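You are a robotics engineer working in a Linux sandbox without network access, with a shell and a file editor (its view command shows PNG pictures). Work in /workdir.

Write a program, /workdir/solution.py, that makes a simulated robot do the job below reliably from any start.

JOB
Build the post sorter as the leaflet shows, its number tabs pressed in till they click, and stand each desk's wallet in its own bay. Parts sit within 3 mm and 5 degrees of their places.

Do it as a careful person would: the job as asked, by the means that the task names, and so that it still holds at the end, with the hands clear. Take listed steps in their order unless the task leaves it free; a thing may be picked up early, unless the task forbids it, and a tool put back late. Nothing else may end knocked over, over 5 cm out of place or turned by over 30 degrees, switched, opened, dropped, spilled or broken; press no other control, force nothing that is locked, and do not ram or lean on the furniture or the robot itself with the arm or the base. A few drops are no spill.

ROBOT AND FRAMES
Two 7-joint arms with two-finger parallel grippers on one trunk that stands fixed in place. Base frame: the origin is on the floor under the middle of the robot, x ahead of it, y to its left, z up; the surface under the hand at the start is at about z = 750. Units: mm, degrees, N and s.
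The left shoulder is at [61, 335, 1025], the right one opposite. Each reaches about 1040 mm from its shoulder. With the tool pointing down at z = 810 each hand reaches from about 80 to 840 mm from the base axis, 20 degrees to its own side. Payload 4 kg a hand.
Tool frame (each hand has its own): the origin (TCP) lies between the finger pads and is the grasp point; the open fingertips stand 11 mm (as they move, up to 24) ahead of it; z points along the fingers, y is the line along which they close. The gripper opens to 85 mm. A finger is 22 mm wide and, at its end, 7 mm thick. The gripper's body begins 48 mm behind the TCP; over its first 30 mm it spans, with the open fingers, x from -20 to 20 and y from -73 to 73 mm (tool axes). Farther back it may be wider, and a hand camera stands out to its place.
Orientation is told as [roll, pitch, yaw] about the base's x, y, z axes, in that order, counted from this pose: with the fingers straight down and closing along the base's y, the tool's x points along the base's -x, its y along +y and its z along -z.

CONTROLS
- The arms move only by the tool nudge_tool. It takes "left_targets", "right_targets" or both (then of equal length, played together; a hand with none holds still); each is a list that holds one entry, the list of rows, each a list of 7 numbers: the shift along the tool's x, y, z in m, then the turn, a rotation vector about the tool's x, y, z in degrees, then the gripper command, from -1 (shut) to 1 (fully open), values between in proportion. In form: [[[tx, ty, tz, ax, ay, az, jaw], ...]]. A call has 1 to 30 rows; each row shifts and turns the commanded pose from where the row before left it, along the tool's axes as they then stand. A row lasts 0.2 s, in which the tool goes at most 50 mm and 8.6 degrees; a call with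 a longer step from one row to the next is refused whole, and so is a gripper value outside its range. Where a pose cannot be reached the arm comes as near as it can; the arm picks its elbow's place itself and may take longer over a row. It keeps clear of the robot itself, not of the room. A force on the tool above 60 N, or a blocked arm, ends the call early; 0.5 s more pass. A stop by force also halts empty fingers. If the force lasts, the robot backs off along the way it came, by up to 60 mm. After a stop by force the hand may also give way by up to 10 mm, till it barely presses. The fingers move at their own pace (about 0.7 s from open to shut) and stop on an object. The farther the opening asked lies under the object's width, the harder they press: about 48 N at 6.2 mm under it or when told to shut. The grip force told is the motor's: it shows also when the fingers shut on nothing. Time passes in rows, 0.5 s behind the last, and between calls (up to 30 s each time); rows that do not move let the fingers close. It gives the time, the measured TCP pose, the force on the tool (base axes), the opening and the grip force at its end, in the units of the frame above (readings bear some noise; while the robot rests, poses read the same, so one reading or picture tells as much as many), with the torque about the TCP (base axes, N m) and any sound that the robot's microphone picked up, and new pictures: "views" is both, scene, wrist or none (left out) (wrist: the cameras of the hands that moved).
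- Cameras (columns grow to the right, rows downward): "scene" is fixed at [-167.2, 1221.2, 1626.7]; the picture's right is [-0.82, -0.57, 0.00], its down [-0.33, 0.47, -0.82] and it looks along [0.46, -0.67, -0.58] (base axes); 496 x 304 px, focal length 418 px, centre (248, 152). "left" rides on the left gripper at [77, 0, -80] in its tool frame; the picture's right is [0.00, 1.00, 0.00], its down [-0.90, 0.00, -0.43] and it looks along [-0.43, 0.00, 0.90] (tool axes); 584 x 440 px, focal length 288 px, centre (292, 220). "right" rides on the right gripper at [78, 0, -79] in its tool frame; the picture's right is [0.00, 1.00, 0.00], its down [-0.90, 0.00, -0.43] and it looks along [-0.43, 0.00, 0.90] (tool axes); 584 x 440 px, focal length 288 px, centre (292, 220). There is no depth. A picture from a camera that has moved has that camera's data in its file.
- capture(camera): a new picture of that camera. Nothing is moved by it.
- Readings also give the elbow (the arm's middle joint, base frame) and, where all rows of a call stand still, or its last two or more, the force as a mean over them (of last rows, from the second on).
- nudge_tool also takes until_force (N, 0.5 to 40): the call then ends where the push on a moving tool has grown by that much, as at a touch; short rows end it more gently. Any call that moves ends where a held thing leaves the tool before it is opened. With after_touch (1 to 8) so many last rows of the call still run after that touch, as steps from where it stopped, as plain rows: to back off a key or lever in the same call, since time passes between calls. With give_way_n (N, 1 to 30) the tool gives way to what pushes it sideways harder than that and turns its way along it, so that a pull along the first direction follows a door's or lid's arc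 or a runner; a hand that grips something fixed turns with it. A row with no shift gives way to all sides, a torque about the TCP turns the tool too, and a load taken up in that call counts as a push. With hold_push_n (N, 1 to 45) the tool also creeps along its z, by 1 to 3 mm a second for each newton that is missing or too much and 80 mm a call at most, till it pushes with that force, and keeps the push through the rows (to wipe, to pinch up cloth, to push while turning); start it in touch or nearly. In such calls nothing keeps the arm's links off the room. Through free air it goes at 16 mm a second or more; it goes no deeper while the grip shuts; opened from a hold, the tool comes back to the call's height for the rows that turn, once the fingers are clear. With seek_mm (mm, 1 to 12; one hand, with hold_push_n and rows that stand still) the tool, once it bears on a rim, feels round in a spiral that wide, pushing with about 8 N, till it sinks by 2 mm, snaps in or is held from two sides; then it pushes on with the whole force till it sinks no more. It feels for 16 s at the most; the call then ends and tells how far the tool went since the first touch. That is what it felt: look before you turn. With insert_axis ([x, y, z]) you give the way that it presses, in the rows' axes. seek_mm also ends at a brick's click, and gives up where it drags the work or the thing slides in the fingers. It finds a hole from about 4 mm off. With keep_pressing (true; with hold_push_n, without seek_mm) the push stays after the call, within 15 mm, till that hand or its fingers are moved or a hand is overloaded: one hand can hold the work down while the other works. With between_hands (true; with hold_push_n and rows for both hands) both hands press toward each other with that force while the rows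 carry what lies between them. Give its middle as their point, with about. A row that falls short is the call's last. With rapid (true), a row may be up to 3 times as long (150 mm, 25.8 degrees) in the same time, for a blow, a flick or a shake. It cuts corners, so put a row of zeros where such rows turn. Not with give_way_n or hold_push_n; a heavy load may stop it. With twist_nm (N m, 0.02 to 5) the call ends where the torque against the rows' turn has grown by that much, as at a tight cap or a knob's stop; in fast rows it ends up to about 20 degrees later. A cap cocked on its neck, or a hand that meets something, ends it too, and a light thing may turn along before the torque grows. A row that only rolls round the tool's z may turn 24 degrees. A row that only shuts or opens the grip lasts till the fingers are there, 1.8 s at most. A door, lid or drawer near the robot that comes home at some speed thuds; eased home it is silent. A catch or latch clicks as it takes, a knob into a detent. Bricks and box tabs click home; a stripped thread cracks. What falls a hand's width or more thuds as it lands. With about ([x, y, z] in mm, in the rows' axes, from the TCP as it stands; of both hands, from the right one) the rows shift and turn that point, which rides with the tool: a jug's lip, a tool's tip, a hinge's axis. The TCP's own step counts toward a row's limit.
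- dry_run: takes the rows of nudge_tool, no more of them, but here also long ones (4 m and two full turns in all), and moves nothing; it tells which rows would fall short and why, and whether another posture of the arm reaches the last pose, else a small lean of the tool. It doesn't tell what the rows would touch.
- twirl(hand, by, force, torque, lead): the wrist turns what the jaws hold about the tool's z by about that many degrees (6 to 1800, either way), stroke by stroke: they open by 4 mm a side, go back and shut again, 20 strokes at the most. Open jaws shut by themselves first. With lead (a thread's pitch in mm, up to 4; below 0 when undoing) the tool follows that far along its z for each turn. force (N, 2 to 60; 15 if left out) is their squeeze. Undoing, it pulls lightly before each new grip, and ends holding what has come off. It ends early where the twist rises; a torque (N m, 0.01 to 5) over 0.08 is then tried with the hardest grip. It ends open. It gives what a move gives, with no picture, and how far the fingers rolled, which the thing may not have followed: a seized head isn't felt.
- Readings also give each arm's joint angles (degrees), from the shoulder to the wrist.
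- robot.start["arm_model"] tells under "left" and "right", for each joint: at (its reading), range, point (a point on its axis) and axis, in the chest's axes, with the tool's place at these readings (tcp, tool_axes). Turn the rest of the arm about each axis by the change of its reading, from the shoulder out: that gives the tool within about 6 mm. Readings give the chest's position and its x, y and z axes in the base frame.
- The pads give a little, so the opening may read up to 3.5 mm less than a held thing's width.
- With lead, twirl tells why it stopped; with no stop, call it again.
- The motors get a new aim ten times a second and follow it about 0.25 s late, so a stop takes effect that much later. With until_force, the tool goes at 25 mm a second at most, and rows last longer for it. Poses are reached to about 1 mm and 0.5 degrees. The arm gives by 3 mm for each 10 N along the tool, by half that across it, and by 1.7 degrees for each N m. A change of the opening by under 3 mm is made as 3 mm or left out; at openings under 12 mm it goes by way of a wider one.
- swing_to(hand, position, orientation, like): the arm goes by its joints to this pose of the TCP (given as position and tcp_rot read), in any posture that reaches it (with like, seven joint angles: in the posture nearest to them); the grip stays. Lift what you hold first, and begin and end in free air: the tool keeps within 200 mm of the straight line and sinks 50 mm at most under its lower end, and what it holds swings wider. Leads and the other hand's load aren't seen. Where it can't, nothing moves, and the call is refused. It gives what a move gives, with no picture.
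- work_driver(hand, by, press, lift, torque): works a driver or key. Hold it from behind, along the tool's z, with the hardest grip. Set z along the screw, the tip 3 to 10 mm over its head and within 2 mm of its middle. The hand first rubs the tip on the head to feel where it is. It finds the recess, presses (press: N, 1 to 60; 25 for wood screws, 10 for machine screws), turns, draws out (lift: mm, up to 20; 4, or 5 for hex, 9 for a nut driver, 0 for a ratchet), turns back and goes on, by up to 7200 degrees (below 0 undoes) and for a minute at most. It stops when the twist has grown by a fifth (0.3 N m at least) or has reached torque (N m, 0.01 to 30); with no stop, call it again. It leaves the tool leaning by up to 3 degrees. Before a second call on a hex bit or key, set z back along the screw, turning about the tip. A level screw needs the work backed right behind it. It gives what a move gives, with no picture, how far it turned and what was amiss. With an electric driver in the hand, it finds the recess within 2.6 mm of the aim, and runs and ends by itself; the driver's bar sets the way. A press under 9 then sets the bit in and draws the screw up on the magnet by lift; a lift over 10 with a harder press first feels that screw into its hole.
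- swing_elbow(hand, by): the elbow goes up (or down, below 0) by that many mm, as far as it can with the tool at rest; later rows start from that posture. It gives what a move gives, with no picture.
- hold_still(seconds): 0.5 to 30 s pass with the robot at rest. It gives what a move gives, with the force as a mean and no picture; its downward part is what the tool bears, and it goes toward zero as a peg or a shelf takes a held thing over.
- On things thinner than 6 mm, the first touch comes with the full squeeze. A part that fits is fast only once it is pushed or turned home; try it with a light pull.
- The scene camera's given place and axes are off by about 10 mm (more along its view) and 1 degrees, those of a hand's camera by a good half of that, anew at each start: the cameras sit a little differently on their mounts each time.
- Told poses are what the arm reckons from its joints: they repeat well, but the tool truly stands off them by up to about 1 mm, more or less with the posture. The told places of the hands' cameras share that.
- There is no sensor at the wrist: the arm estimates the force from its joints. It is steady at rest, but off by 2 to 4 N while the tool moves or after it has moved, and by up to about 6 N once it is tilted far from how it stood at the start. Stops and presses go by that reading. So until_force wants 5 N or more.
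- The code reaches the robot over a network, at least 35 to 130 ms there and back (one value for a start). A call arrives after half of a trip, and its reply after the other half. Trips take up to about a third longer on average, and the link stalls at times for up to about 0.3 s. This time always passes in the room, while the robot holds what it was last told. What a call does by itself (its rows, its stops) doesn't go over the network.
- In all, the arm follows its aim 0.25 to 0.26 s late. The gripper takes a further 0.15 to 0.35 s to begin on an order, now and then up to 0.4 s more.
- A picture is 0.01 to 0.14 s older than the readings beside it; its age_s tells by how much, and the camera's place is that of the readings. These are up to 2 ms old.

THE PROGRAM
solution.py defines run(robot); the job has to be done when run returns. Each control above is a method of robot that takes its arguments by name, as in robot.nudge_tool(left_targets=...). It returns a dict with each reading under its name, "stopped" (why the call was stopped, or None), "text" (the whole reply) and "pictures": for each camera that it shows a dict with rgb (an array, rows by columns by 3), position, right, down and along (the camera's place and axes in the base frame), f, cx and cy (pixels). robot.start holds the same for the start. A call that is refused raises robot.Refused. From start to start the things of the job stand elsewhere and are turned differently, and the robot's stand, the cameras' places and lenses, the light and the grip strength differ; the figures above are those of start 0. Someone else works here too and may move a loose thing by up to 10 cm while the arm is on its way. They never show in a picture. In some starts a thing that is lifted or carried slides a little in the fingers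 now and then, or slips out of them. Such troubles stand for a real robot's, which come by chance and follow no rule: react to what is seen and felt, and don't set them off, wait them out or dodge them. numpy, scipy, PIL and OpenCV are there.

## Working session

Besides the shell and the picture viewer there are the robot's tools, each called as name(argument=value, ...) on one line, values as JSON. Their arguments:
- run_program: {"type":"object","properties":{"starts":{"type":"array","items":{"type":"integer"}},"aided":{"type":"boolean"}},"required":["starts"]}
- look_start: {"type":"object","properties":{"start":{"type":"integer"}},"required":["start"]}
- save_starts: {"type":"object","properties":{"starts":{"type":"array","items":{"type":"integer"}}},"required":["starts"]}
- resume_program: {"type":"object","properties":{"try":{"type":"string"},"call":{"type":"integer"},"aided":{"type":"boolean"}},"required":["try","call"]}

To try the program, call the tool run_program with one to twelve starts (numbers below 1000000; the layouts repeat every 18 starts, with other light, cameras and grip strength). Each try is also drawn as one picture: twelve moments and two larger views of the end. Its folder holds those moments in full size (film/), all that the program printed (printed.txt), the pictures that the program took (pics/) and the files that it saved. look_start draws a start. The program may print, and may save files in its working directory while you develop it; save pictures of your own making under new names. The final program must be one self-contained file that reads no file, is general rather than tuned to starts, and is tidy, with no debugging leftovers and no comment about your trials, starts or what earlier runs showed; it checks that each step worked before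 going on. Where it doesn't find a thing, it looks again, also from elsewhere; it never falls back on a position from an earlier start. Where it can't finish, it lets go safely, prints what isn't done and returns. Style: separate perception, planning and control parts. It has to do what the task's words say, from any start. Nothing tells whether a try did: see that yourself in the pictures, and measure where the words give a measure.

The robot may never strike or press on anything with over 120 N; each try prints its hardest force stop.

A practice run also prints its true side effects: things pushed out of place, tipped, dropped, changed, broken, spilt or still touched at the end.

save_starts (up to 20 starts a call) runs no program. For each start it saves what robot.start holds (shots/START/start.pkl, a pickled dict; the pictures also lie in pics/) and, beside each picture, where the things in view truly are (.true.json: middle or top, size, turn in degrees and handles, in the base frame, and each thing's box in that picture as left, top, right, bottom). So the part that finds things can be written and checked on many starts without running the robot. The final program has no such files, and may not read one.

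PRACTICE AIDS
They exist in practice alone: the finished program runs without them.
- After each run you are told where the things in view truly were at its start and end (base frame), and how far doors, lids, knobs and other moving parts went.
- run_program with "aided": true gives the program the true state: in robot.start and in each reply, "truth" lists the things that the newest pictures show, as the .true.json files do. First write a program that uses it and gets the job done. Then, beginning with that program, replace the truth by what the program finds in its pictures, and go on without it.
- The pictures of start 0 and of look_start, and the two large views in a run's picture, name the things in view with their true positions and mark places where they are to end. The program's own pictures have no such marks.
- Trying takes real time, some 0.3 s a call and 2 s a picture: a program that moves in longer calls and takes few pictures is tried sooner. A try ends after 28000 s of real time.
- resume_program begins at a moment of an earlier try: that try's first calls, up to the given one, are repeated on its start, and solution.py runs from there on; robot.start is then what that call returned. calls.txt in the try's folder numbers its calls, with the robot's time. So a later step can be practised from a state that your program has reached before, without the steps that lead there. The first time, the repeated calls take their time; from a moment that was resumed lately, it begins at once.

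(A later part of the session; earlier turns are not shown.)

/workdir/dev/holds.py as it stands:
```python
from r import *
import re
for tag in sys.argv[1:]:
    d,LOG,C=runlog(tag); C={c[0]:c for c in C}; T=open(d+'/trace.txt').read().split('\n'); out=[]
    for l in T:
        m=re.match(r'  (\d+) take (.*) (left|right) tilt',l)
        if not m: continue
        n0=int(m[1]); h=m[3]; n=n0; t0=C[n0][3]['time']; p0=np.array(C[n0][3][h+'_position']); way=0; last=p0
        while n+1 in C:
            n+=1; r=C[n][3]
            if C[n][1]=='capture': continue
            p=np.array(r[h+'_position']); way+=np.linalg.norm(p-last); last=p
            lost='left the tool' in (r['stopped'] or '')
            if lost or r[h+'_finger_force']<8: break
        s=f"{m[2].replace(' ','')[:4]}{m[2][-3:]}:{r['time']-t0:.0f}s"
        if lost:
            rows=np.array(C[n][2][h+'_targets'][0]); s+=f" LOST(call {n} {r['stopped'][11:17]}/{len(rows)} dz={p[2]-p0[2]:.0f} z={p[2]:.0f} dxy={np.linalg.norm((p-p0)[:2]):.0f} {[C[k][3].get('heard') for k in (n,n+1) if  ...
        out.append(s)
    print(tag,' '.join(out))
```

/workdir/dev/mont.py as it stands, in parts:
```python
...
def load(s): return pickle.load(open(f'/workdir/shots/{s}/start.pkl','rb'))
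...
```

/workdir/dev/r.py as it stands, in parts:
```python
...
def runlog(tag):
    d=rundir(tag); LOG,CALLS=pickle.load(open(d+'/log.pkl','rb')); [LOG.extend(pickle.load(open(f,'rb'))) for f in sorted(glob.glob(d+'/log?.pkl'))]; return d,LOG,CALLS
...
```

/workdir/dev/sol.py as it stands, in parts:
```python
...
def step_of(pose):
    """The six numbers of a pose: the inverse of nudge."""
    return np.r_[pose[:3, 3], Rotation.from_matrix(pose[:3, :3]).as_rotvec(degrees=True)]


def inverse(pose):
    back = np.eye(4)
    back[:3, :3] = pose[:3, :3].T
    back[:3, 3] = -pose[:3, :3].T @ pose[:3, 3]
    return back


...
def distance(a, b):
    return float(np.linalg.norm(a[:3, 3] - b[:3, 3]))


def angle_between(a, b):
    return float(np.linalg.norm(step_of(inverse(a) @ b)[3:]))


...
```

```bash
cd /workdir; cat > dev/miss.py <<'EOF'
from r import *
for tag in sys.argv[1:]:
    d,LOG,C=runlog(tag); C={c[0]:c for c in C}; A=pickle.load(open(d+'/aims.pkl','rb'))
    for k,(n,side,aim,pose,j,path) in enumerate(A):
        if (distance(aim,pose)>4 or angle_between(aim,pose)>2) and 'hold_push_n' not in C[n][2]:
            r=C[n][3]; print(tag[-2:],n,side,'rows',len(path),'pos',pose[:3,3].round(),'err',step_of(inverse(aim)@pose).round(1),'j',j.round(),'j0',A[k-1][4].round(),'F',r[side+'_wrist_force'],'|',r['text'][:150].split('time')[0])
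EOF
python dev/miss.py 022_start{24..35}
```

```text
24 51 right rows 24 pos [398. 222. 971.] err [-0.8  0.   4.2 -0.3  0.1  0. ] j [ 50.  49. -32.  53.  35.  79. -68.] j0 [ 19. -20.  55. 115.  20.  66. -15.] F [-0.4, -0.4, -0.1] | 
24 77 left rows 12 pos [453. 410. 856.] err [ 0.1 -0.2 -6.3  0.1  0.1  0.3] j [-18.  28.  -9. 111.   6.  42.  -6.] j0 [-19.  24. -10. 109.   6.  48.  -5.] F [-3.6, -2.7, 14.2] | 
24 78 left rows 1 pos [452. 410. 856.] err [ 0.  -0.2 -6.2  0.1  0.1  0.3] j [-18.  28.  -9. 111.   6.  42.  -6.] j0 [-18.  28.  -9. 111.   6.  42.  -6.] F [-0.5, -1.8, 2.0] | 
24 95 left rows 12 pos [501. 162. 855.] err [ 0.1  0.2 -6.4  0.1  0.1  0. ] j [ 11.  35. -14.  97.  11.  49. -42.] j0 [ 10.  33. -15.  95.  10.  54. -41.] F [-4.8, 0.7, 10.7] | 
24 96 left rows 1 pos [501. 162. 855.] err [ 0.1  0.1 -6.4 -0.   0.1  0. ] j [ 11.  35. -14.  97.  11.  49. -42.] j0 [ 11.  35. -14.  97.  11.  49. -42.] F [-0.8, -0.5, 1.9] | 
24 114 left rows 12 pos [460. 368. 855.] err [ 0.1  0.3 -6.2  0.2  0.2  0.2] j [-16.  28. -14. 111.  10.  42. -15.] j0 [-17.  25. -15. 108.   9.  48. -14.] F [-2.9, -1.4, 13.2] | 
24 115 left rows 1 pos [460. 368. 855.] err [ 0.2  0.3 -6.2  0.2  0.2  0.2] j [-16.  28. -14. 111.  10.  42. -15.] j0 [-16.  28. -14. 111.  10.  42. -15.] F [-0.1, -1.2, 0.7] | 
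24 131 left rows 12 pos [468. 327. 855.] err [ 0.  -0.  -6.2  0.   0.2  0.1] j [-12.  29. -16. 109.  12.  43. -23.] j0 [-12.  26. -16. 107.   9.  49. -20.] F [-3.4, 1.1, 16.0] | 
24 132 left rows 1 pos [468. 327. 855.] err [ 0.  -0.  -6.2  0.   0.2  0.1] j [-12.  29. -16. 109.  12.  43. -23.] j0 [-12.  29. -16. 109.  12.  43. -23.] F [-0.9, 0.7, 1.0] | 
24 148 left rows 12 pos [477. 286. 855.] err [ 0.3  0.4 -6.4  0.1  0.2  0.2] j [ -7.  30. -18. 107.  13.  44. -30.] j0 [ -8.  27. -20. 105.  12.  49. -28.] F [-4.3, 0.5, 14.8] | 
24 149 left rows 1 pos [477. 286. 855.] err [ 0.1  0.3 -6.4 -0.   0.2  0.2] j [ -7.  30. -18. 108.  13.  44. -29.] j0 [ -7.  30. -18. 107.  13.  44. -30.] F [-0.2, -0.6, 2.5] | 
24 166 left rows 12 pos [484. 245. 855.] err [-0.1  0.4 -6.2 -0.1  0.2  0.3] j [ -3.  32. -20. 105.  15.  46. -36.] j0 [ -4.  29. -22. 102.  13.  51. -35.] F [-2.7, -1.4, 14.0] | 
24 167 left rows 1 pos [484. 245. 855.] err [ 0.   0.3 -6.3 -0.1  0.2  0.2] j [ -3.  32. -20. 105.  15.  46. -36.] j0 [ -3.  32. -20. 105.  15.  46. -36.] F [-2.0, -1.1, 1.1] | 
24 183 left rows 12 pos [493. 204. 856.] err [-0.3  0.7 -6.3 -0.   0.1  0.2] j [  1.  34. -22. 101.  17.  48. -42.] j0 [  0.  32. -24.  99.  15.  53. -41.] F [-5.3, -1.9, 12.8] | 
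24 184 left rows 1 pos [493. 204. 856.] err [-0.3  0.5 -6.3 -0.   0.1  0.1] j [  1.  34. -22. 101.  17.  48. -42.] j0 [  1.  34. -22. 101.  17.  48. -42.] F [-0.7, -1.0, 0.7] | 
24 210 left rows 12 pos [562. 282. 881.] err [-0.1  0.6 -6.1 -0.   0.  -0. ] j [   5.   36.   -0.   89.    0.   56. -107.] j0 [   5.   33.   -1.   86.    0.   61. -107.] F [-3.4, -0.6, 9.4] | 
24 211 left rows 1 pos [562. 282. 881.] err [-0.1  0.6 -6.1 -0.   0.  -0. ] j [   5.   36.   -0.   89.    0.   56. -107.] j0 [   5.   36.   -0.   89.    0.   56. -107.] F [-0.2, -0.9, 0.8] | 
25 51 right rows 26 pos [411. 288. 970.] err [ 3.1  1.6  6.3 -0.2 -0.4  0.5] j [ 59.  61. -28.  24.  35.  92. -60.] j0 [  -7.   44.   72.   65.  -31.  101. -111.] F [0.2, -0.3, 0.4] | 
26 78 left rows 12 pos [494. 366. 856.] err [ 0.3  0.1 -6.3  0.1  0.1  0. ] j [-13.  31. -11. 104.   8.  45.  -2.] j0 [-13.  28. -12. 102.   7.  51.  -2.] F [-2.3, -1.5, 14.3] | 
26 79 left rows 1 pos [494. 366. 856.] err [ 0.3  0.1 -6.3  0.1  0.1  0. ] j [-13.  31. -11. 104.   8.  45.  -2.] j0 [-13.  31. -11. 104.   8.  45.  -2.] F [1.5, -1.0, 1.7] | 
26 96 left rows 12 pos [491. 113. 855.] err [ 0.1  0.5 -6.1 -0.   0.1  0.1] j [ 16.  36. -16.  95.  12.  50. -37.] j0 [ 16.  34. -17.  93.  11.  55. -36.] F [-2.1, 1.2, 13.1] | 
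26 97 left rows 1 pos [490. 113. 855.] err [-0.1  0.5 -6.   0.1  0.1  0.1] j [ 17.  36. -16.  95.  12.  50. -37.] j0 [ 16.  36. -16.  95.  12.  50. -37.] F [0.8, -1.2, 1.1] | 
26 114 left rows 12 pos [492. 323. 855.] err [ 0.   0.5 -6.3  0.1  0.1 -0. ] j [ -9.  31. -14. 105.  10.  45. -10.] j0 [-10.  28. -15. 103.   9.  50.  -9.] F [-2.7, 0.0, 12.2] | 
26 115 left rows 1 pos [492. 323. 855.] err [ 0.   0.5 -6.3 -0.   0.1 -0. ] j [ -9.  31. -14. 105.  10.  45. -10.] j0 [ -9.  31. -14. 105.  10.  45. -10.] F [0.9, -0.8, 1.1] | 
26 132 left rows 12 pos [492. 282. 855.] err [-0.   0.4 -6.3 -0.1  0.2 -0. ] j [ -4.  32. -15. 105.  11.  45. -16.] j0 [ -5.  29. -16. 102.  10.  51. -15.] F [-3.4, -1.4, 11.3] | 
26 133 left rows 1 pos [492. 282. 856.] err [-0.1  0.4 -6.4 -0.1  0.2 -0. ] j [ -4.  31. -15. 105.  11.  45. -16.] j0 [ -4.  32. -15. 105.  11.  45. -16.] F [0.9, -1.0, 1.2] | 
26 149 left rows 12 pos [491. 239. 855.] err [ 0.1  0.3 -6.3 -0.   0.1  0.2] j [  1.  32. -16. 103.  12.  46. -22.] j0 [ -0.  29. -17. 101.  11.  51. -21.] F [-3.2, -0.8, 11.4] | 
26 150 left rows 1 pos [491. 240. 855.] err [-0.   0.2 -6.2 -0.   0.1  0.2] j [  0.  32. -16. 103.  12.  46. -22.] j0 [  1.  32. -16. 103.  12.  46. -22.] F [-0.3, -0.6, 2.0] | 
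26 167 left rows 12 pos [492. 198. 856.] err [ 0.1  0.3 -6.1 -0.   0.1 -0.1] j [  5.  34. -18. 101.  13.  48. -29.] j0 [  4.  31. -19.  98.  12.  53. -28.] F [-2.2, -1.2, 12.2] | 
26 168 left rows 1 pos [492. 198. 856.] err [-0.   0.2 -6.1 -0.   0.1 -0.1] j [  5.  34. -18. 101.  13.  48. -29.] j0 [  5.  34. -18. 101.  13.  48. -29.] F [1.2, -0.1, 0.8] | 
26 185 left rows 12 pos [492. 155. 856.] err [ 0.1  0.4 -6.2 -0.1  0.3 -0.1] j [  9.  35. -20.  98.  15.  49. -35.] j0 [  8.  32. -21.  96.  14.  54. -34.] F [-2.3, -1.0, 9.9] | 
26 186 left rows 1 pos [492. 155. 856.] err [ 0.1  0.4 -6.2 -0.1  0.3 -0.1] j [  9.  35. -20.  98.  15.  49. -35.] j0 [  9.  35. -20.  98.  15.  49. -35.] F [0.9, -0.7, 0.9] | 
26 211 left rows 13 pos [575. 260. 881.] err [-0.1  0.1 -6.5  0.1 -0.  -0.1] j [-17.  45. -45.  84.  34.  64.  56.] j0 [-18.  43. -46.  82.  32.  68.  57.] F [-1.7, -0.6, 7.8] | 
26 212 left rows 1 pos [575. 260. 881.] err [-0.3 -0.  -6.5 -0.1  0.  -0.1] j [-17.  46. -45.  84.  34.  65.  56.] j0 [-17.  45. -45.  84.  34.  64.  56.] F [-0.3, -1.5, 0.3] | 
26 315 left rows 2 pos [364. 261. 859.] err [ 0.2  0.  -4.   0.1 -0.  -0.1] j [-19.  23. -40. 126.  24.  38.  52.] j0 [-11.  31. -31. 130.  34.  28.  43.] F [1.6, -0.5, 0.7] | 
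27 78 left rows 12 pos [690. 339. 855.] err [ 0.3  0.1 -6.4 -0.1  0.1 -0. ] j [-11.  56. -24.  57.  21.  71.  70.] j0 [-10.  54. -23.  55.  19.  75.  72.] F [-1.0, 0.5, 10.2] | 
27 79 left rows 1 pos [689. 339. 855.] err [ 0.2  0.2 -6.4 -0.1  0.1 -0.1] j [-11.  56. -24.  57.  21.  71.  70.] j0 [-11.  56. -24.  57.  21.  71.  70.] F [1.2, 0.3, 1.2] | 
27 96 left rows 12 pos [441. 299. 855.] err [-0.4 -0.1 -6.5 -0.1  0.   0.1] j [-15.  28. -26. 114.  18.  42.  59.] j0 [-17.  25. -28. 112.  16.  47.  61.] F [-1.5, 0.0, 14.5] | 
27 97 left rows 1 pos [441. 299. 855.] err [-0.3  0.  -6.5 -0.   0.   0.1] j [-15.  28. -26. 114.  18.  42.  59.] j0 [-15.  28. -26. 114.  18.  42.  59.] F [1.9, -0.9, 0.7] | 
27 118 left rows 2 pos [644. 325. 886.] err [ 5.6  2.   2.2 -0.8  0.6  0.5] j [-10.  46. -21.  69.  17.  66.  70.] j0 [-10.  48. -20.  72.  18.  62.  69.] F [1.5, -1.3, -0.4] | 
27 143 left rows 12 pos [607. 326. 855.] err [ 0.3 -0.2 -6.3 -0.1  0.1  0.1] j [-10.  44. -19.  80.  16.  58.  69.] j0 [-11.  42. -20.  78.  15.  62.  69.] F [0.2, 1.4, 11.6] | 
27 144 left rows 1 pos [607. 326. 855.] err [ 0.3  0.1 -6.3 -0.1  0.1  0.2] j [-10.  44. -19.  80.  16.  58.  69.] j0 [-10.  44. -19.  80.  16.  58.  69.] F [3.3, 1.3, 1.4] | 
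27 170 left rows 12 pos [566. 319. 855.] err [ 0.  -0.3 -6.  -0.1  0.1 -0. ] j [-10.  40. -18.  89.  14.  54.  68.] j0 [-10.  37. -19.  87.  13.  58.  69.] F [-1.7, 0.3, 12.9] | 
27 171 left rows 1 pos [565. 318. 855.] err [ 0.1  0.  -6.  -0.1  0.1 -0. ] j [-10.  39. -18.  90.  14.  53.  68.] j0 [-10.  40. -18.  89.  14.  54.  68.] F [1.2, -0.5, 1.3] | 
27 188 left rows 12 pos [519. 346. 859.] err [ 2.9 -0.4 -5.5 -0.2  0.  -0. ] j [-35.  38. -26. 100. -11.  47. 102.] j0 [-35.  35. -26.  98. -12.  52. 102.] F [-1.2, 0.8, 12.3] | 
27 189 left rows 1 pos [519. 346. 859.] err [ 2.9 -0.2 -5.4 -0.1 -0.   0. ] j [-35.  38. -26. 100. -11.  47. 102.] j0 [-35.  38. -26. 100. -11.  47. 102.] F [2.1, 1.2, -0.8] | 
27 206 left rows 12 pos [482. 307. 856.] err [-0.1  0.1 -6.1 -0.1  0.  -0.1] j [ -5.  30. -12. 106.   8.  44.  70.] j0 [ -7.  27. -14. 104.   8.  50.  70.] F [-2.4, -0.7, 14.5] | 
27 207 left rows 1 pos [482. 307. 856.] err [-0.   0.1 -6.1 -0.  -0.  -0.1] j [ -5.  30. -12. 107.   8.  44.  70.] j0 [ -5.  30. -12. 106.   8.  44.  70.] F [0.3, -1.2, 1.7] | 
27 232 left rows 12 pos [649. 332. 861.] err [  0.9  -0.5 -12.4   0.1   0.1   0.1] j [ -5.  48. -10.  70.   8.  63.  76.] j0 [ -5.  46. -10.  68.   7.  67.  76.] F [-1.6, -1.5, 19.2] | 
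27 235 left rows 2 pos [644. 329. 883.] err [ 1.   2.7  3.7 -0.9 -0.  -0.5] j [ -5.  45. -10.  70.   8.  65.  74.] j0 [ -5.  46. -10.  72.   9.  61.  74.] F [1.8, -0.5, -1.1] | 
27 244 left rows 12 pos [648. 332. 861.] err [ 1.1 -0.3 -5.7 -0.2 -0.2 -0.3] j [ -5.  48. -10.  69.   8.  64.  75.] j0 [ -6.  46. -11.  66.   8.  69.  76.] F [1.9, -1.6, 10.5] | 
27 245 left rows 1 pos [648. 332. 861.] err [ 1.1  0.1 -5.7 -0.1 -0.2 -0.3] j [ -5.  48. -10.  69.   8.  64.  75.] j0 [ -5.  48. -10.  69.   8.  64.  75.] F [1.7, -1.1, 3.2] | 
27 270 left rows 12 pos [559. 235. 880.] err [-0.7  0.1 -6.5  0.1  0.1 -0.4] j [ -8.  40. -31.  87.  22.  59. 142.] j0 [ -8.  38. -32.  84.  21.  64. 143.] F [1.5, 0.1, 8.2] | 
27 271 left rows 1 pos [559. 235. 880.] err [-0.7  0.1 -6.5  0.1  0.1 -0.4] j [ -8.  40. -31.  87.  22.  59. 142.] j0 [ -8.  40. -31.  87.  22.  59. 142.] F [2.2, -0.8, -0.3] | 
27 312 left rows 11 pos [607. 456. 803.] err [ 0.3  0.1 -8.6  0.1 -0.  -0.1] j [-26.  51. -24.  79.  22.  55. -13.] j0 [-26.  49. -25.  78.  22.  58. -12.] F [-1.8, -0.6, 15.2] | 
27 313 left rows 1 pos [606. 456. 803.] err [-0.   0.  -8.7  0.1 -0.  -0.1] j [-26.  51. -24.  79.  22.  55. -12.] j0 [-26.  51. -24.  79.  22.  55. -13.] F [1.5, -0.8, 0.6] | 
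27 578 right rows 16 pos [722. -75. 789.] err [ 1.6 -0.2 -5.2 -0.2  0.1  0. ] j [ 13.  72. -27.  32.  23.  77.  63.] j0 [ 14.  70. -28.  29.  23.  83.  64.] F [-1.9, -1.6, 7.5] | 
27 674 left rows 32 pos [666. 349. 892.] err [ 0.2  0.2 -6.4  0.2  0.1  0.1] j [ 2. 48.  8. 63. -6. 70. 87.] j0 [ 1. 44.  8. 49. -5. 88. 86.] F [0.6, 1.1, 9.7] | 
27 675 left rows 1 pos [666. 349. 892.] err [ 0.2  0.2 -6.4  0.   0.1  0.1] j [ 2. 48.  8. 62. -6. 70. 87.] j0 [ 2. 48.  8. 63. -6. 70. 87.] F [2.2, 1.3, -0.2] | 
28 78 left rows 12 pos [444. 469. 856.] err [ 0.2  0.1 -6.6  0.1  0.3 -0.1] j [-26.  28.  -8. 110.   6.  42.   6.] j0 [-26.  25.  -9. 107.   5.  48.   6.] F [-2.9, -2.3, 16.9] | 
28 79 left rows 1 pos [444. 469. 856.] err [ 0.1  0.2 -6.5  0.   0.3 -0.2] j [-26.  28.  -8. 110.   6.  42.   6.] j0 [-26.  28.  -8. 110.   6.  42.   6.] F [0.2, 0.1, 2.1] | 
28 142 left rows 9 pos [471. 686. 899.] err [-1.2 -0.8  3.8 -0.8 -0.2 -0.2] j [-43.  39.  -4.  77.   2.  64.  25.] j0 [-22.  23.  -9. 106.   3.  52.   2.] F [-1.2, -2.2, -0.8] | 
28 149 left rows 10 pos [459. 386. 994.] err [ 2.1  0.  -4.5 -0.8 -0.1 -0.1] j [-18.  17. -12.  97.   3.  67.  -4.] j0 [-43.  35.  -3.  67.   1.  78.  25.] F [0.0, 1.2, 1.8] | 
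28 154 left rows 12 pos [457. 386. 856.] err [ 0.1  0.  -6.4 -0.5  0.1  0.1] j [-16.  28. -10. 111.   6.  42.  -6.] j0 [-17.  25. -11. 108.   5.  48.  -5.] F [-3.8, -0.1, 13.7] | 
28 155 left rows 1 pos [457. 386. 856.] err [-0.   0.  -6.4 -0.4  0.1  0.1] j [-16.  28. -10. 111.   6.  42.  -6.] j0 [-16.  28. -10. 111.   6.  42.  -6.] F [-0.1, -0.7, 2.2] | 
28 171 left rows 12 pos [463. 344. 855.] err [-0.1  0.9 -6.5 -0.2  0.1  0.1] j [-10.  28. -11. 110.   8.  42. -14.] j0 [-12.  25. -12. 108.   6.  48. -12.] F [-5.6, 2.6, 14.9] | 
28 172 left rows 1 pos [463. 344. 855.] err [-0.1  0.9 -6.5 -0.1  0.1  0.1] j [-10.  28. -11. 110.   8.  42. -14.] j0 [-10.  28. -11. 110.   8.  42. -14.] F [-0.4, 0.0, 1.1] | 
28 189 left rows 12 pos [471. 303. 856.] err [ 0.5  0.6 -6.2 -0.3  0.2  0.1] j [ -6.  29. -13. 109.   9.  43. -21.] j0 [ -7.  26. -14. 106.   8.  49. -20.] F [-2.6, 0.5, 12.4] | 
28 190 left rows 1 pos [471. 303. 856.] err [ 0.5  0.5 -6.2 -0.2  0.2  0.1] j [ -6.  29. -13. 109.   9.  43. -21.] j0 [ -6.  29. -13. 109.   9.  43. -21.] F [-1.0, 0.3, 1.3] | 
28 207 left rows 12 pos [477. 262. 856.] err [-0.1  0.4 -6.3 -0.3  0.1 -0.1] j [ -1.  30. -14. 107.  10.  44. -27.] j0 [ -2.  27. -16. 104.   8.  50. -26.] F [-3.3, 2.2, 16.3] | 
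28 208 left rows 1 pos [477. 262. 856.] err [-0.1  0.3 -6.3 -0.2  0.1 -0.1] j [ -1.  30. -14. 107.  10.  44. -27.] j0 [ -1.  30. -14. 107.  10.  44. -27.] F [-0.3, 0.9, 1.5] | 
29 84 left rows 12 pos [474. 373. 855.] err [ 0.3 -0.3 -6.2  0.1  0.2 -0.2] j [-31.  34. -37. 107.  27.  48. -15.] j0 [-33.  31. -38. 105.  24.  52. -12.] F [-1.2, -0.8, 12.9] | 
29 85 left rows 1 pos [474. 373. 855.] err [-0.1 -0.3 -6.3 -0.   0.1 -0.2] j [-31.  34. -37. 107.  27.  48. -14.] j0 [-31.  34. -37. 107.  27.  48. -15.] F [0.7, 0.2, 0.3] | 
29 103 left rows 12 pos [450. 122. 855.] err [-0.3 -0.1 -6.1 -0.   0.1 -0.1] j [  3.  38. -39. 102.  29.  51. -49.] j0 [  1.  35. -41. 100.  27.  56. -47.] F [-4.1, 1.4, 14.9] | 
29 104 left rows 1 pos [450. 122. 855.] err [-0.4 -0.2 -6.1 -0.  -0.  -0.2] j [  3.  38. -38. 102.  29.  51. -49.] j0 [  3.  38. -39. 102.  29.  51. -49.] F [0.1, 0.2, -0.5] | 
29 122 left rows 12 pos [470. 331. 856.] err [-0.3 -0.2 -6.   0.1  0.1  0.1] j [-27.  34. -40. 108.  29.  48. -22.] j0 [-29.  31. -41. 106.  26.  53. -19.] F [-2.5, 0.7, 15.2] | 
29 123 left rows 1 pos [470. 331. 856.] err [-0.1 -0.2 -5.9  0.   0.1  0.2] j [-28.  34. -40. 108.  29.  48. -22.] j0 [-27.  34. -40. 108.  29.  48. -22.] F [-0.7, -0.6, 0.6] | 
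29 139 left rows 12 pos [465. 289. 855.] err [-0.4  0.  -6.2  0.1  0.2  0.1] j [-22.  34. -40. 109.  29.  48. -28.] j0 [-24.  31. -43. 106.  26.  52. -26.] F [-1.7, 1.4, 15.5] | 
29 140 left rows 1 pos [465. 290. 855.] err [-0.5 -0.1 -6.1 -0.   0.1 -0. ] j [-22.  34. -40. 109.  29.  48. -28.] j0 [-22.  34. -40. 109.  29.  48. -28.] F [0.6, 0.8, 1.0] | 
29 159 left rows 12 pos [463. 247. 855.] err [ 0.4  0.2 -6.3 -0.   0.  -0. ] j [-16.  35. -39. 108.  29.  48. -34.] j0 [-18.  32. -42. 106.  26.  53. -31.] F [-1.4, 1.0, 12.3] | 
29 160 left rows 1 pos [463. 247. 855.] err [ 0.2  0.3 -6.3 -0.   0.  -0. ] j [-16.  34. -39. 108.  29.  48. -34.] j0 [-16.  35. -39. 108.  29.  48. -34.] F [-0.3, 0.4, 1.5] | 
29 177 left rows 12 pos [459. 206. 855.] err [ 0.4  0.2 -6.2 -0.   0.2  0.2] j [-10.  35. -40. 107.  30.  48. -40.] j0 [-12.  33. -43. 105.  27.  53. -38.] F [-1.0, 0.1, 9.5] | 
29 178 left rows 1 pos [459. 206. 855.] err [ 0.3  0.2 -6.3 -0.   0.2  0.2] j [-10.  35. -40. 107.  30.  48. -40.] j0 [-10.  35. -40. 107.  30.  48. -40.] F [-0.1, 0.1, 0.4] | 
29 195 left rows 12 pos [455. 164. 854.] err [ 0.2  0.4 -6.2 -0.1  0.1  0.1] j [ -5.  37. -41. 105.  31.  50. -46.] j0 [ -7.  34. -44. 103.  28.  55. -44.] F [-0.8, -0.1, 16.2] | 
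29 196 left rows 1 pos [455. 164. 854.] err [ 0.3  0.5 -6.2  0.   0.2  0. ] j [ -5.  37. -41. 105.  31.  50. -46.] j0 [ -5.  37. -41. 105.  31.  50. -46.] F [1.4, -0.3, 1.6] | 
< truncated lines 87-125 >
.... -21. 119.  19.  26.  47.] F [0.4, -1.1, -1.6] | 
32 79 left rows 12 pos [551. 161. 856.] err [-0.1 -0.1 -6.3 -0.1 -0.1  0.1] j [ -7.  48. -46.  86.  38.  62. 143.] j0 [ -7.  46. -48.  84.  36.  66. 145.] F [-2.2, 3.2, 14.4] | 
32 80 left rows 1 pos [551. 161. 856.] err [ 0.1 -0.2 -6.3  0.  -0.1  0.1] j [ -7.  48. -47.  86.  38.  62. 143.] j0 [ -7.  48. -46.  86.  38.  62. 143.] F [0.4, 0.8, 1.0] | 
32 97 left rows 12 pos [601. 408. 855.] err [-0.5  0.3 -6.4 -0.  -0.   0.1] j [   9.   45.   32.   81.  -25.   61. -141.] j0 [  10.   43.   34.   79.  -25.   65. -142.] F [-1.3, 1.0, 11.6] | 
32 98 left rows 1 pos [601. 408. 855.] err [-0.5  0.4 -6.4  0.1 -0.   0.1] j [   9.   45.   32.   81.  -25.   61. -141.] j0 [   9.   45.   32.   81.  -25.   61. -141.] F [-0.1, 0.9, 1.1] | 
32 115 left rows 12 pos [560. 202. 853.] err [-0.5 -0.1 -6.4 -0.2 -0.1  0.2] j [ -9.  46. -41.  87.  34.  60. 150.] j0 [-10.  44. -43.  85.  32.  64. 152.] F [-4.9, 2.8, 11.6] | 
32 116 left rows 1 pos [560. 202. 853.] err [-0.5 -0.1 -6.4 -0.2 -0.1  0.2] j [ -9.  46. -41.  87.  34.  59. 150.] j0 [ -9.  46. -41.  87.  34.  60. 150.] F [-0.2, 1.3, 0.8] | 
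32 133 left rows 12 pos [568. 243. 855.] err [-0.3 -0.2 -6.5  0.   0.   0.1] j [  30.   42.   35.   89.  -27.   58. -156.] j0 [  31.   40.   36.   87.  -25.   62. -157.] F [-2.7, 1.9, 12.1] | 
32 134 left rows 1 pos [568. 243. 855.] err [-0.3 -0.1 -6.5  0.   0.   0.2] j [  30.   42.   35.   89.  -27.   58. -156.] j0 [  30.   42.   35.   89.  -27.   58. -156.] F [-0.8, 0.4, 2.3] | 
32 153 left rows 12 pos [576. 285. 854.] err [-0.   0.3 -6.6  0.1  0.   0.3] j [  29.   44.   42.   89.  -32.   60. -147.] j0 [  30.   41.   43.   87.  -30.   64. -149.] F [-5.0, 0.3, 11.8] | 
32 154 left rows 1 pos [576. 285. 854.] err [-0.   0.2 -6.6  0.   0.   0.3] j [  29.   44.   42.   89.  -32.   60. -147.] j0 [  29.   44.   42.   89.  -32.   60. -147.] F [-0.2, 0.6, 1.2] | 
32 170 left rows 12 pos [585. 326. 855.] err [ 0.1  0.5 -6.3  0.  -0.1  0.1] j [  22.   44.   37.   87.  -29.   59. -146.] j0 [  22.   41.   38.   85.  -27.   63. -147.] F [-5.1, -0.2, 11.9] | 
32 171 left rows 1 pos [585. 326. 855.] err [ 0.3  0.4 -6.3  0.  -0.1  0.1] j [  22.   43.   37.   87.  -29.   59. -146.] j0 [  22.   44.   37.   87.  -29.   59. -146.] F [0.1, -0.6, 1.4] | 
32 188 left rows 12 pos [594. 367. 855.] err [-0.1  0.4 -6.4 -0.1 -0.   0.2] j [  15.   44.   34.   85.  -27.   60. -143.] j0 [  16.   42.   35.   83.  -25.   64. -145.] F [-3.0, 1.3, 11.0] | 
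32 189 left rows 1 pos [594. 367. 855.] err [-0.1  0.4 -6.5  0.  -0.   0.2] j [  15.   44.   34.   85.  -27.   60. -143.] j0 [  15.   44.   34.   85.  -27.   60. -143.] F [-0.9, 1.2, 1.4] | 
32 215 left rows 12 pos [500. 322. 881.] err [-0.  -0.2 -6.1  0.  -0.1  0. ] j [-19.  32. -30. 101.  20.  52.  82.] j0 [-20.  29. -31.  98.  18.  57.  84.] F [-2.1, -0.1, 12.1] | 
32 216 left rows 1 pos [500. 322. 881.] err [ 0.1 -0.2 -6.2  0.  -0.1  0. ] j [-19.  32. -30. 101.  20.  52.  82.] j0 [-19.  32. -30. 101.  20.  52.  82.] F [-0.1, 0.0, 0.1] | 
32 249 left rows 11 pos [682. 157. 804.] err [ 0.1 -0.1 -8.4  0.1  0.   0.1] j [12. 59. -8. 56.  8. 66. 82.] j0 [12. 57. -8. 54.  7. 69. 82.] F [-4.7, 1.4, 14.8] | 
32 250 left rows 1 pos [682. 157. 804.] err [ 0.1  0.2 -8.4 -0.1  0.1  0.2] j [12. 59. -8. 56.  8. 66. 82.] j0 [12. 59. -8. 56.  8. 66. 82.] F [0.0, -0.2, 1.4] | 
32 441 left rows 11 pos [706. 280. 804.] err [-0.3 -0.  -8.6 -0.1 -0.2 -0. ] j [-14.  70. -58.  53.  55.  79.  72.] j0 [-14.  68. -58.  52.  53.  80.  72.] F [-2.2, 0.7, 12.9] | 
32 442 left rows 1 pos [706. 280. 804.] err [-0.3  0.2 -8.6 -0.3 -0.1 -0. ] j [-14.  70. -58.  53.  54.  79.  72.] j0 [-14.  70. -58.  53.  55.  79.  72.] F [0.1, 0.1, 1.1] | 
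32 484 left rows 11 pos [715. 322. 804.] err [-0.5  0.1 -8.6 -0.3  0.  -0. ] j [-17.  72. -59.  50.  56.  80.  76.] j0 [-17.  70. -59.  49.  54.  82.  77.] F [-3.8, 1.6, 14.0] | 
32 485 left rows 1 pos [715. 322. 804.] err [-0.3  0.3 -8.6 -0.3  0.1 -0.1] j [-17.  72. -59.  51.  56.  80.  76.] j0 [-17.  72. -59.  50.  56.  80.  76.] F [0.5, 1.0, 1.7] | 
33 92 left rows 12 pos [503. 376. 855.] err [ 0.1 -0.2 -6.1  0.1  0.   0.1] j [-14.  32. -12. 102.   9.  46.   3.] j0 [-14.  30. -12. 100.   8.  52.   4.] F [-3.4, 1.5, 12.5] | 
33 93 left rows 1 pos [503. 376. 855.] err [ 0.2 -0.2 -6.   0.   0.   0.1] j [-14.  32. -12. 102.   8.  46.   3.] j0 [-14.  32. -12. 102.   9.  46.   3.] F [1.9, 0.1, -0.5] | 
33 111 left rows 1 pos [481. 128. 883.] err [-1.6 -1.9  4.9  0.3 -0.4 -0. ] j [ 15.  33. -16.  95.  11.  54. -30.] j0 [ 15.  34. -16.  96.  11.  51. -30.] F [0.8, 1.0, -1.7] | 
33 145 left rows 9 pos [524. 608. 906.] err [ 4.2 -2.  -2.9  0.3 -0.4  1.4] j [-41.  40. -18.  78.  13.  64.  50.] j0 [-12.  28. -16.  99.  10.  55.  -2.] F [1.2, 1.3, -0.8] | 
33 152 left rows 10 pos [490. 294. 986.] err [-6.7 -0.3  4.2  0.8 -0.2  1.3] j [ -9.  22. -20.  92.   9.  68.  -7.] j0 [-41.  35. -19.  70.  12.  76.  51.] F [2.7, 3.1, -0.3] | 
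33 177 left rows 2 pos [489. 291. 883.] err [-5.1  0.1  4.3 -0.  -0.8  0.5] j [ -5.  29. -16. 103.  11.  50. -11.] j0 [ -4.  30. -15. 104.  12.  47. -12.] F [2.3, 2.8, -0.3] | 
33 201 left rows 2 pos [494. 246. 884.] err [ 2.3  2.5  2.9 -0.7 -0.2 -0.5] j [  2.  29. -13. 101.   9.  51. -16.] j0 [  3.  31. -12. 103.  10.  46. -17.] F [-0.5, 0.3, -1.9] | 
33 210 left rows 12 pos [493. 251. 860.] err [ 0.4 -0.2 -6.  -0.3  0.2 -0.3] j [  1.  31. -13. 103.   9.  46. -14.] j0 [  0.  28. -14. 101.   8.  51. -13.] F [0.6, 4.5, 13.6] | 
33 211 left rows 1 pos [493. 251. 860.] err [ 0.3 -0.2 -6.  -0.2  0.1 -0.2] j [  1.  31. -13. 103.   9.  46. -14.] j0 [  1.  31. -13. 103.   9.  46. -14.] F [1.3, 0.9, 0.0] | 
33 215 left rows 9 pos [455. 490. 901.] err [-2.7  1.6  2.5 -1.   0.2 -0.7] j [-34.  27. -16. 102.   8.  53.  41.] j0 [  0.  27. -14. 100.   7.  54. -12.] F [0.5, 1.2, -0.9] | 
33 231 left rows 2 pos [494. 215. 903.] err [ 3.8 -3.8  0.9  0.7  0.1  1.8] j [  2.  29. -18.  98.  10.  55. -16.] j0 [  3.  33. -17. 102.  11.  47. -19.] F [1.6, 1.3, -0.9] | 
33 234 left rows 12 pos [ 456.  577. 1059.] err [11.3  1.5 -0.7  0.4 -0.3  1.7] j [-43.  15.  -9.  88.  -4.  68.  38.] j0 [  2.  29. -18.  98.  10.  55. -16.] F [1.9, 1.0, 0.6] | 
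33 339 left rows 13 pos [577. 265. 882.] err [-0.  -0.3 -6.5  0.4  0.1  0.1] j [ -9.  41. -28.  84.  21.  60.  71.] j0 [-10.  38. -29.  82.  19.  64.  72.] F [-2.4, 3.2, 9.8] | 
33 340 left rows 1 pos [577. 265. 882.] err [-0.  -0.3 -6.5  0.4  0.1  0.1] j [ -9.  41. -28.  85.  21.  60.  71.] j0 [ -9.  41. -28.  84.  21.  60.  71.] F [1.5, 2.5, -0.5] | 
34 51 right rows 24 pos [542. 190. 970.] err [-1.9 -1.3  5.2 -0.3 -0.4 -0.1] j [ 38.  55. -32.  38.  26.  79.  -2.] j0 [ 16.  32.  68.  81. -22.  77. -41.] F [-0.1, 0.2, 1.1] | 
34 77 left rows 12 pos [705. 281. 854.] err [-0.5 -0.2 -6.1  0.1  0.1  0. ] j [ -4.  58. -22.  52.  19.  73.  71.] j0 [ -4.  56. -22.  49.  19.  77.  71.] F [-2.9, 3.0, 9.1] | 
34 78 left rows 1 pos [705. 281. 854.] err [-0.6  0.  -6.1  0.2  0.1  0. ] j [ -4.  58. -22.  52.  19.  73.  71.] j0 [ -4.  58. -22.  52.  19.  73.  71.] F [-1.0, 2.7, 0.4] | 
34 94 left rows 12 pos [454. 256. 856.] err [-0.4 -0.3 -6.3  0.1 -0.   0. ] j [ -8.  30. -26. 110.  18.  44.  56.] j0 [ -9.  27. -28. 108.  16.  49.  58.] F [-4.6, -0.4, 10.7] | 
34 95 left rows 1 pos [454. 256. 856.] err [-0.4 -0.1 -6.3  0.  -0.   0. ] j [ -8.  30. -26. 110.  18.  44.  56.] j0 [ -8.  30. -26. 110.  18.  44.  56.] F [-2.2, -0.9, -0.7] | 
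34 113 left rows 12 pos [663. 277. 855.] err [-0.4 -0.6 -6.4 -0.1  0.1 -0.2] j [ -3.  51. -18.  65.  15.  66.  70.] j0 [ -3.  49. -18.  62.  15.  71.  71.] F [-2.0, 1.1, 9.0] | 
34 114 left rows 1 pos [663. 277. 855.] err [-0.5 -0.5 -6.4 -0.2  0.1 -0.2] j [ -3.  51. -18.  65.  15.  66.  70.] j0 [ -3.  51. -18.  65.  15.  66.  70.] F [-0.2, -0.2, 0.2] | 
34 131 left rows 12 pos [622. 272. 856.] err [-0.2 -0.8 -6.2 -0.2 -0.   0.1] j [ -4.  46. -18.  75.  14.  61.  69.] j0 [ -4.  44. -18.  74.  14.  65.  69.] F [-4.5, 0.8, 10.2] | 
34 132 left rows 1 pos [622. 272. 856.] err [-0.2 -0.6 -6.2 -0.2 -0.   0.1] j [ -4.  46. -18.  76.  14.  61.  69.] j0 [ -4.  46. -18.  75.  14.  61.  69.] F [-1.5, -0.1, 0.1] | 
34 148 left rows 12 pos [580. 269. 856.] err [-0.2 -0.5 -6.5 -0.1  0.   0. ] j [ -4.  41. -18.  85.  14.  56.  67.] j0 [ -4.  39. -18.  84.  14.  60.  67.] F [-2.5, 1.6, 9.7] | 
34 149 left rows 1 pos [580. 269. 856.] err [-0.2 -0.3 -6.4 -0.   0.  -0.1] j [ -4.  41. -18.  86.  14.  55.  67.] j0 [ -4.  41. -18.  85.  14.  56.  67.] F [0.0, 0.9, -1.0] | 
34 166 left rows 12 pos [538. 265. 856.] err [ 0.  -0.4 -6.3 -0.1  0.1  0. ] j [ -4.  37. -17.  94.  13.  51.  66.] j0 [ -4.  34. -18.  92.  12.  55.  66.] F [-4.0, 1.2, 7.7] | 
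34 167 left rows 1 pos [538. 265. 856.] err [-0.  -0.2 -6.2  0.   0.1  0. ] j [ -4.  37. -17.  95.  14.  51.  66.] j0 [ -4.  37. -17.  94.  13.  51.  66.] F [-1.4, -0.3, -0.8] | 
34 184 left rows 12 pos [497. 261. 855.] err [-0.3 -0.6 -6.3 -0.2  0.1  0. ] j [ -3.  33. -17. 102.  13.  47.  64.] j0 [ -3.  30. -18. 101.  11.  52.  65.] F [-3.1, 2.1, 13.2] | 
34 185 left rows 1 pos [496. 261. 855.] err [-0.3 -0.4 -6.3 -0.2  0.1  0. ] j [ -3.  33. -17. 103.  13.  47.  64.] j0 [ -3.  33. -17. 102.  13.  47.  64.] F [-0.6, 0.3, 0.8] | 
34 208 left rows 12 pos [567. 183. 883.] err [ 1.1  0.5 -7.3 -0.   0.6  0.1] j [ 14.  38.  -3.  84.   2.  58. -23.] j0 [ 14.  36.  -3.  81.   2.  63. -23.] F [-1.5, 2.3, 9.4] | 
34 209 left rows 1 pos [567. 183. 883.] err [ 1.   0.5 -7.3 -0.   0.6  0.1] j [ 14.  38.  -3.  84.   2.  58. -23.] j0 [ 14.  38.  -3.  84.   2.  58. -23.] F [-0.2, 1.3, -1.4] | 
34 251 left rows 11 pos [673. 406. 804.] err [ 0.4 -0.3 -8.9  0.1  0.   0.1] j [-3. 55.  9. 64. -8. 61.  7.] j0 [-3. 53.  9. 63. -8. 64.  7.] F [-5.2, 0.4, 12.3] | 
34 252 left rows 1 pos [672. 406. 804.] err [ 0.3 -0.3 -8.9  0.1 -0.1  0.1] j [-3. 55.  9. 65. -8. 61.  7.] j0 [-3. 55.  9. 64. -8. 61.  7.] F [-0.6, 0.4, -1.0] | 
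34 312 left rows 11 pos [631. 402. 804.] err [ 0.5 -0.1 -8.3  0.1  0.3 -0.1] j [-6. 50.  3. 76. -3. 54.  4.] j0 [-5. 48.  4. 75. -3. 58.  4.] F [0.4, -1.5, 12.2] | 
34 313 left rows 1 pos [631. 402. 804.] err [ 0.6 -0.8 -8.2  0.1  0.2 -0.1] j [-6. 50.  3. 76. -3. 54.  4.] j0 [-6. 50.  3. 76. -3. 54.  4.] F [0.2, 0.5, -2.6] | 
34 322 left rows 1 pos [629. 402. 822.] err [-1.2  0.2  3.9  0.  -0.2  0. ] j [-6. 48.  3. 76. -3. 56.  4.] j0 [-6. 48.  3. 76. -3. 56.  4.] F [1.3, -0.9, -0.6] | 
34 590 left rows 32 pos [678. 337. 887.] err [ 3.  -0.2 -6.   0.4  0.2  0.1] j [-39.  73. -80.  59.  44.  78.  68.] j0 [-35.  66. -83.  48.  41.  91.  68.] F [0.2, 2.2, 11.1] | 
34 591 left rows 1 pos [678. 337. 887.] err [ 2.9 -0.1 -5.9  0.3  0.2  0.1] j [-39.  73. -80.  59.  44.  78.  68.] j0 [-39.  73. -80.  59.  44.  78.  68.] F [-0.4, 2.0, 1.4] | 
34 637 left rows 32 pos [558. 286. 893.] err [ 2.2 -1.7 -5.9  0.3 -0.1  0.3] j [-24.  38. -31.  91.   5.  54.  81.] j0 [-24.  31. -33.  80.   2.  71.  80.] F [1.2, -0.6, 10.4] | 
34 638 left rows 1 pos [558. 286. 893.] err [ 2.2 -1.6 -5.9  0.2 -0.1  0.3] j [-24.  38. -31.  91.   5.  54.  81.] j0 [-24.  38. -31.  91.   5.  54.  81.] F [1.4, -1.2, 0.1] | 
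35 79 left rows 12 pos [453. 249. 855.] err [-0.7 -0.  -6.4  0.1  0.   0.1] j [ 27.  28.  21. 112. -14.  43. -99.] j0 [  28.   25.   22.  110.  -12.   48. -100.] F [-3.0, -0.4, 12.0] | 
35 80 left rows 1 pos [453. 249. 855.] err [-0.7 -0.1 -6.4  0.1 -0.1  0.2] j [ 27.  28.  21. 112. -14.  43. -99.] j0 [ 27.  28.  21. 112. -14.  43. -99.] F [0.2, 1.2, -0.4] | 
35 97 left rows 12 pos [700. 300. 855.] err [ 0.2  0.4 -6.1 -0.  -0.2 -0.1] j [ 11.  55.  21.  55. -18.  72. -94.] j0 [ 11.  54.  21.  52. -18.  76. -95.] F [-2.9, 1.9, 9.0] | 
35 98 left rows 1 pos [700. 300. 855.] err [ 0.2  0.2 -6.1  0.  -0.2  0. ] j [ 11.  55.  21.  55. -18.  72. -94.] j0 [ 11.  55.  21.  55. -18.  72. -94.] F [1.1, 1.4, 0.7] | 
35 116 left rows 12 pos [494. 258. 856.] err [-0.3 -0.1 -6.2  0.   0.   0. ] j [ 23.  32.  20. 104. -15.  47. -97.] j0 [ 24.  29.  22. 102. -13.  51. -98.] F [-3.5, 0.6, 10.7] | 
35 117 left rows 1 pos [494. 258. 856.] err [-0.3 -0.3 -6.2 -0.1 -0.   0. ] j [ 23.  32.  20. 104. -15.  46. -97.] j0 [ 23.  32.  20. 104. -15.  47. -97.] F [0.4, 0.0, -0.3] | 
35 133 left rows 12 pos [536. 267. 856.] err [ 0.1  0.3 -6.2  0.3 -0.1 -0.1] j [ 19.  36.  19.  96. -14.  51. -96.] j0 [ 20.  33.  19.  94. -13.  55. -97.] F [-4.2, 0.3, 12.8] | 
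35 134 left rows 1 pos [535. 267. 856.] err [ 0.   0.1 -6.2  0.2 -0.1 -0.1] j [ 19.  36.  19.  96. -14.  51. -96.] j0 [ 19.  36.  19.  96. -14.  51. -96.] F [-1.0, 0.8, 0.2] | 
35 150 left rows 12 pos [577. 273. 855.] err [ 0.2  0.2 -6.   0.1 -0.  -0. ] j [ 17.  40.  18.  87. -14.  55. -96.] j0 [ 17.  37.  18.  86. -13.  59. -97.] F [-2.5, 2.3, 11.4] | 
35 151 left rows 1 pos [576. 273. 855.] err [ 0.1 -0.1 -5.9 -0.  -0.   0.1] j [ 17.  40.  18.  88. -14.  55. -96.] j0 [ 17.  40.  18.  87. -14.  55. -96.] F [0.4, 0.6, 0.7] | 
35 168 left rows 12 pos [618. 283. 855.] err [-0.4  0.3 -6.1  0.3 -0.   0. ] j [ 14.  44.  17.  78. -14.  60. -96.] j0 [ 14.  42.  18.  76. -13.  64. -96.] F [-1.6, -0.3, 9.2] | 
35 169 left rows 1 pos [618. 283. 855.] err [-0.4  0.1 -6.1  0.2 -0.   0.1] j [ 14.  44.  17.  78. -14.  60. -96.] j0 [ 14.  44.  17.  78. -14.  60. -96.] F [0.8, -0.2, -1.6] | 
35 186 left rows 12 pos [659. 291. 855.] err [ 0.4  0.4 -6.2  0.1  0.  -0.1] j [ 12.  49.  17.  67. -14.  65. -96.] j0 [ 12.  47.  17.  65. -13.  69. -97.] F [-3.4, 1.6, 9.1] | 
35 187 left rows 1 pos [658. 291. 855.] err [ 0.5  0.1 -6.2 -0.   0.1 -0.1] j [ 12.  49.  17.  68. -14.  65. -96.] j0 [ 12.  49.  17.  67. -14.  65. -96.] F [-0.3, 1.6, 0.5] | 
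35 214 left rows 2 pos [538. 357. 928.] err [ 0.3 -5.1  3.5  0.4 -0.2  0.2] j [ -7.  29.  -5.  91.   3.  60. -11.] j0 [ -6.  32.  -5.  94.   3.  52. -12.] F [-1.4, 0.0, -3.4] | 
35 233 left rows 12 pos [541. 352. 881.] err [ 1.4 -0.  -6.1 -0.1  0.   0.2] j [ 5. 33. 13. 94. -9. 54. -1.] j0 [ 6. 31. 13. 91. -8. 59. -1.] F [-1.4, 0.6, 8.1] | 
35 234 left rows 1 pos [541. 352. 881.] err [ 1.6  0.  -6.1 -0.1  0.   0.2] j [ 5. 33. 13. 94. -9. 54. -1.] j0 [ 5. 33. 13. 94. -9. 54. -1.] F [-0.8, 0.9, 0.1] | 
35 600 left rows 32 pos [641. 274. 891.] err [-0.2 -0.2 -6.7  0.1  0.3  0.2] j [-18.  55. -54.  68.  43.  76.  47.] j0 [-15.  49. -55.  55.  38.  91.  52.] F [-1.0, 2.9, 7.3] | 
35 601 left rows 1 pos [641. 273. 891.] err [-0.   0.  -6.7  0.1  0.3  0.2] j [-18.  55. -54.  68.  43.  76.  47.] j0 [-18.  55. -54.  68.  43.  76.  47.] F [-0.1, 1.9, -1.2] | 
35 617 left rows 32 pos [682. 287. 893.] err [ 2.8 -0.9 -6.1 -0.  -0.1  0.1] j [-25.  60. -56.  62.  34.  72.  59.] j0 [-22.  54. -58.  48.  30.  87.  61.] F [-0.1, 0.2, 8.2] | 
35 618 left rows 1 pos [682. 287. 893.] err [ 2.8 -0.8 -6.  -0.  -0.1  0.1] j [-25.  60. -56.  62.  34.  72.  59.] j0 [-25.  60. -56.  62.  34.  72.  59.] F [0.8, -0.5, 0.3] | 
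```

```bash
cd /workdir; python dev/holds.py 021_start21 022_start{27,30,31,33,34} | grep -oE "^0[0-9a-z_]+|[a-z0-9 ]{7}:[0-9]+s LOST\([^)]*\)" | head -30
```

```text
021_start21
bluetab:3s LOST(call 429 row 8 /30 dz=66 z=870 dxy=30 [None, None])
orantab:3s LOST(call 608 row 8 /30 dz=64 z=870 dxy=51 [None, None])
022_start27
divir 3:2s LOST(call 155 row 6 /6 dz=126 z=979 dxy=0 [None, None])
022_start30
railail:1s LOST(call 247 row 5 /6 dz=125 z=907 dxy=1 [None, None])
orantab:16s LOST(call 334 row 7 /7 dz=32 z=810 dxy=67 [None, None])
purptab:4s LOST(call 511 row 14/30 dz=65 z=869 dxy=77 [None, None])
022_start31
divir 4:2s LOST(call 172 row 6 /6 dz=126 z=980 dxy=0 [None, None])
railail:1s LOST(call 225 row 4 /6 dz=95 z=877 dxy=0 [None, None])
orantab:3s LOST(call 343 row 6 /11 dz=64 z=870 dxy=137 [None, None])
greetab:7s LOST(call 458 row 25/30 dz=139 z=929 dxy=46 ['thud', None])
022_start33
leftall:2s LOST(call 75 row 5 /6 dz=122 z=975 dxy=0 [None, None])
redttab:4s LOST(call 370 row 4 /14 dz=125 z=930 dxy=108 ['thud', None])
022_start34
purptab:1s LOST(call 527 row 2 /2 dz=52 z=831 dxy=0 [None, None])
bluelet:1s LOST(call 647 row 4 /7 dz=88 z=964 dxy=0 [None, None])
```

```bash
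cd /workdir && awk '/checkpoint s2/,/checkpoint s3/' runs/022_start28/trace.txt | cut -c1-140 | head -14; echo; awk '/checkpoint s2/,/checkpoint s3/' runs/022_start31/trace.txt | grep -E "orange|yellow" | cut -c1-125 | head -44
```

```text
== checkpoint s2 call 237 t=410.9
  245 confirm red tab True [-0.4, 0.0, 0.0, 0.0, 0.0, 0.0] sup 0.68
red tab: the fingers did not shut on the red tab
  251 confirm red tab False [-49.2, 0.0, 77.5, -0.0, 15.6, 0.0] sup 0.85
red tab: there is no way to take the red tab
  257 confirm orange tab True [0.6, 0.0, -0.9, 0.0, 0.9, 0.0] sup 0.82
  259 take orange tab left tilt 45 w 33.9/34.0 cost 0 off [-0.0, -0.0, -0.9, 0.0, 0.3, -0.0] t=454
  264 lower above -1.2 err [0.6, 0.0, -1.1, -0.3, -0.1, 0.1] F [-0.8, 1.4, 1.4] 
  270 confirm orange tab True [1.1, -0.1, 0.0, 0.0, 0.0, -0.0] sup 0.97
  272 take orange tab left tilt 0 w 14.0/14.0 cost 0 off [0.1, 0.0, -0.0, 0.0, -0.1, 0.0] t=477
  277 confirm_sorter True [-0.1, 0.7, 0.0, 0.0, 0.0, -0.1]
  279 lower above 2.8 err [-0.3, 0.0, 2.8, 0.2, -0.0, -0.2] F [-0.5, 1.4, 1.6] 
  285 heard snap
  287 press 25 above 1.3 snap

  314 confirm orange tab True [0.3, 0.0, -0.3, 0.0, 0.6, 0.0] sup 0.77
  316 take orange tab left tilt 0 w 30.7/31.0 cost 4 off [-0.5, 0.0, -0.4, 0.0, -0.1, -0.0] t=531
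  326 confirm orange tab True [0.2, 0.0, -0.6, 0.0, -0.7, -0.0] sup 0.84
  328 take orange tab left tilt 35 w 34.0/34.0 cost 0 off [-0.3, 0.0, 0.8, 0.0, -0.3, 0.0] t=552
  339 confirm orange tab True [-0.1, -0.9, 0.0, 0.0, 0.0, 0.8] sup 0.86
  341 take orange tab left tilt 0 w 13.9/14.0 cost 0 off [-0.6, 0.0, -0.5, 0.0, 0.0, 0.0] t=580
orange tab: the orange tab slipped out of the fingers
  354 confirm orange tab True [0.0, 0.0, -0.4, 0.3, 0.0, -0.0] sup 0.74
  358 drag orange tab [0.0, 84.0] right
  360 confirm orange tab False [0.0, 0.0, 0.0, 0.0, 0.0, 0.0] sup 0.03
  371 confirm orange tab False [0.0, 0.0, 0.0, 0.0, 0.0, 0.0] sup 0.32
orange tab: the orange tab is not where it was
  377 confirm yellow tab True [-0.1, 0.0, 0.5, 0.0, -0.8, -0.0] sup 0.92
  379 take yellow tab left tilt 35 w 34.0/34.0 cost 0 off [-0.1, 0.0, -0.5, 0.0, 0.2, 0.0] t=667
yellow tab: the yellow tab slipped out of the fingers
yellow tab: the left arm did not get there: stopped in row 6 (left hand): the held thing left the tool; the commanded pose is
  628 confirm orange tab False [0.0, 0.0, 0.0, 0.0, 0.0, 0.0] sup 0.24
  636 confirm orange tab False [0.0, 0.0, 0.0, 0.0, 0.0, 0.0] sup 0.45
orange tab: the orange tab is not where it was
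  644 confirm orange tab False [0.0, 0.0, 0.0, 0.0, 0.0, 0.0] sup 0.53
orange tab: the orange tab is not where it was
yellow tab: the yellow tab was not found
yellow tab: the yellow tab was not found
  756 confirm orange tab False [0.0, 0.0, 0.0, 0.0, 0.0, 0.0] sup 0.43
orange tab: the orange tab is not where it was
  764 confirm orange tab False [0.0, 0.0, 0.0, 0.0, 0.0, 0.0] sup 0.50
orange tab: the orange tab is not where it was
yellow tab: there is no way to take the yellow tab
  792 confirm yellow tab True [-0.1, 0.0, 0.0, 0.0, -0.0, 0.2] sup 0.90
yellow tab: there is no way to take the yellow tab
STAGE no try did for: orange tab, yellow tab
```

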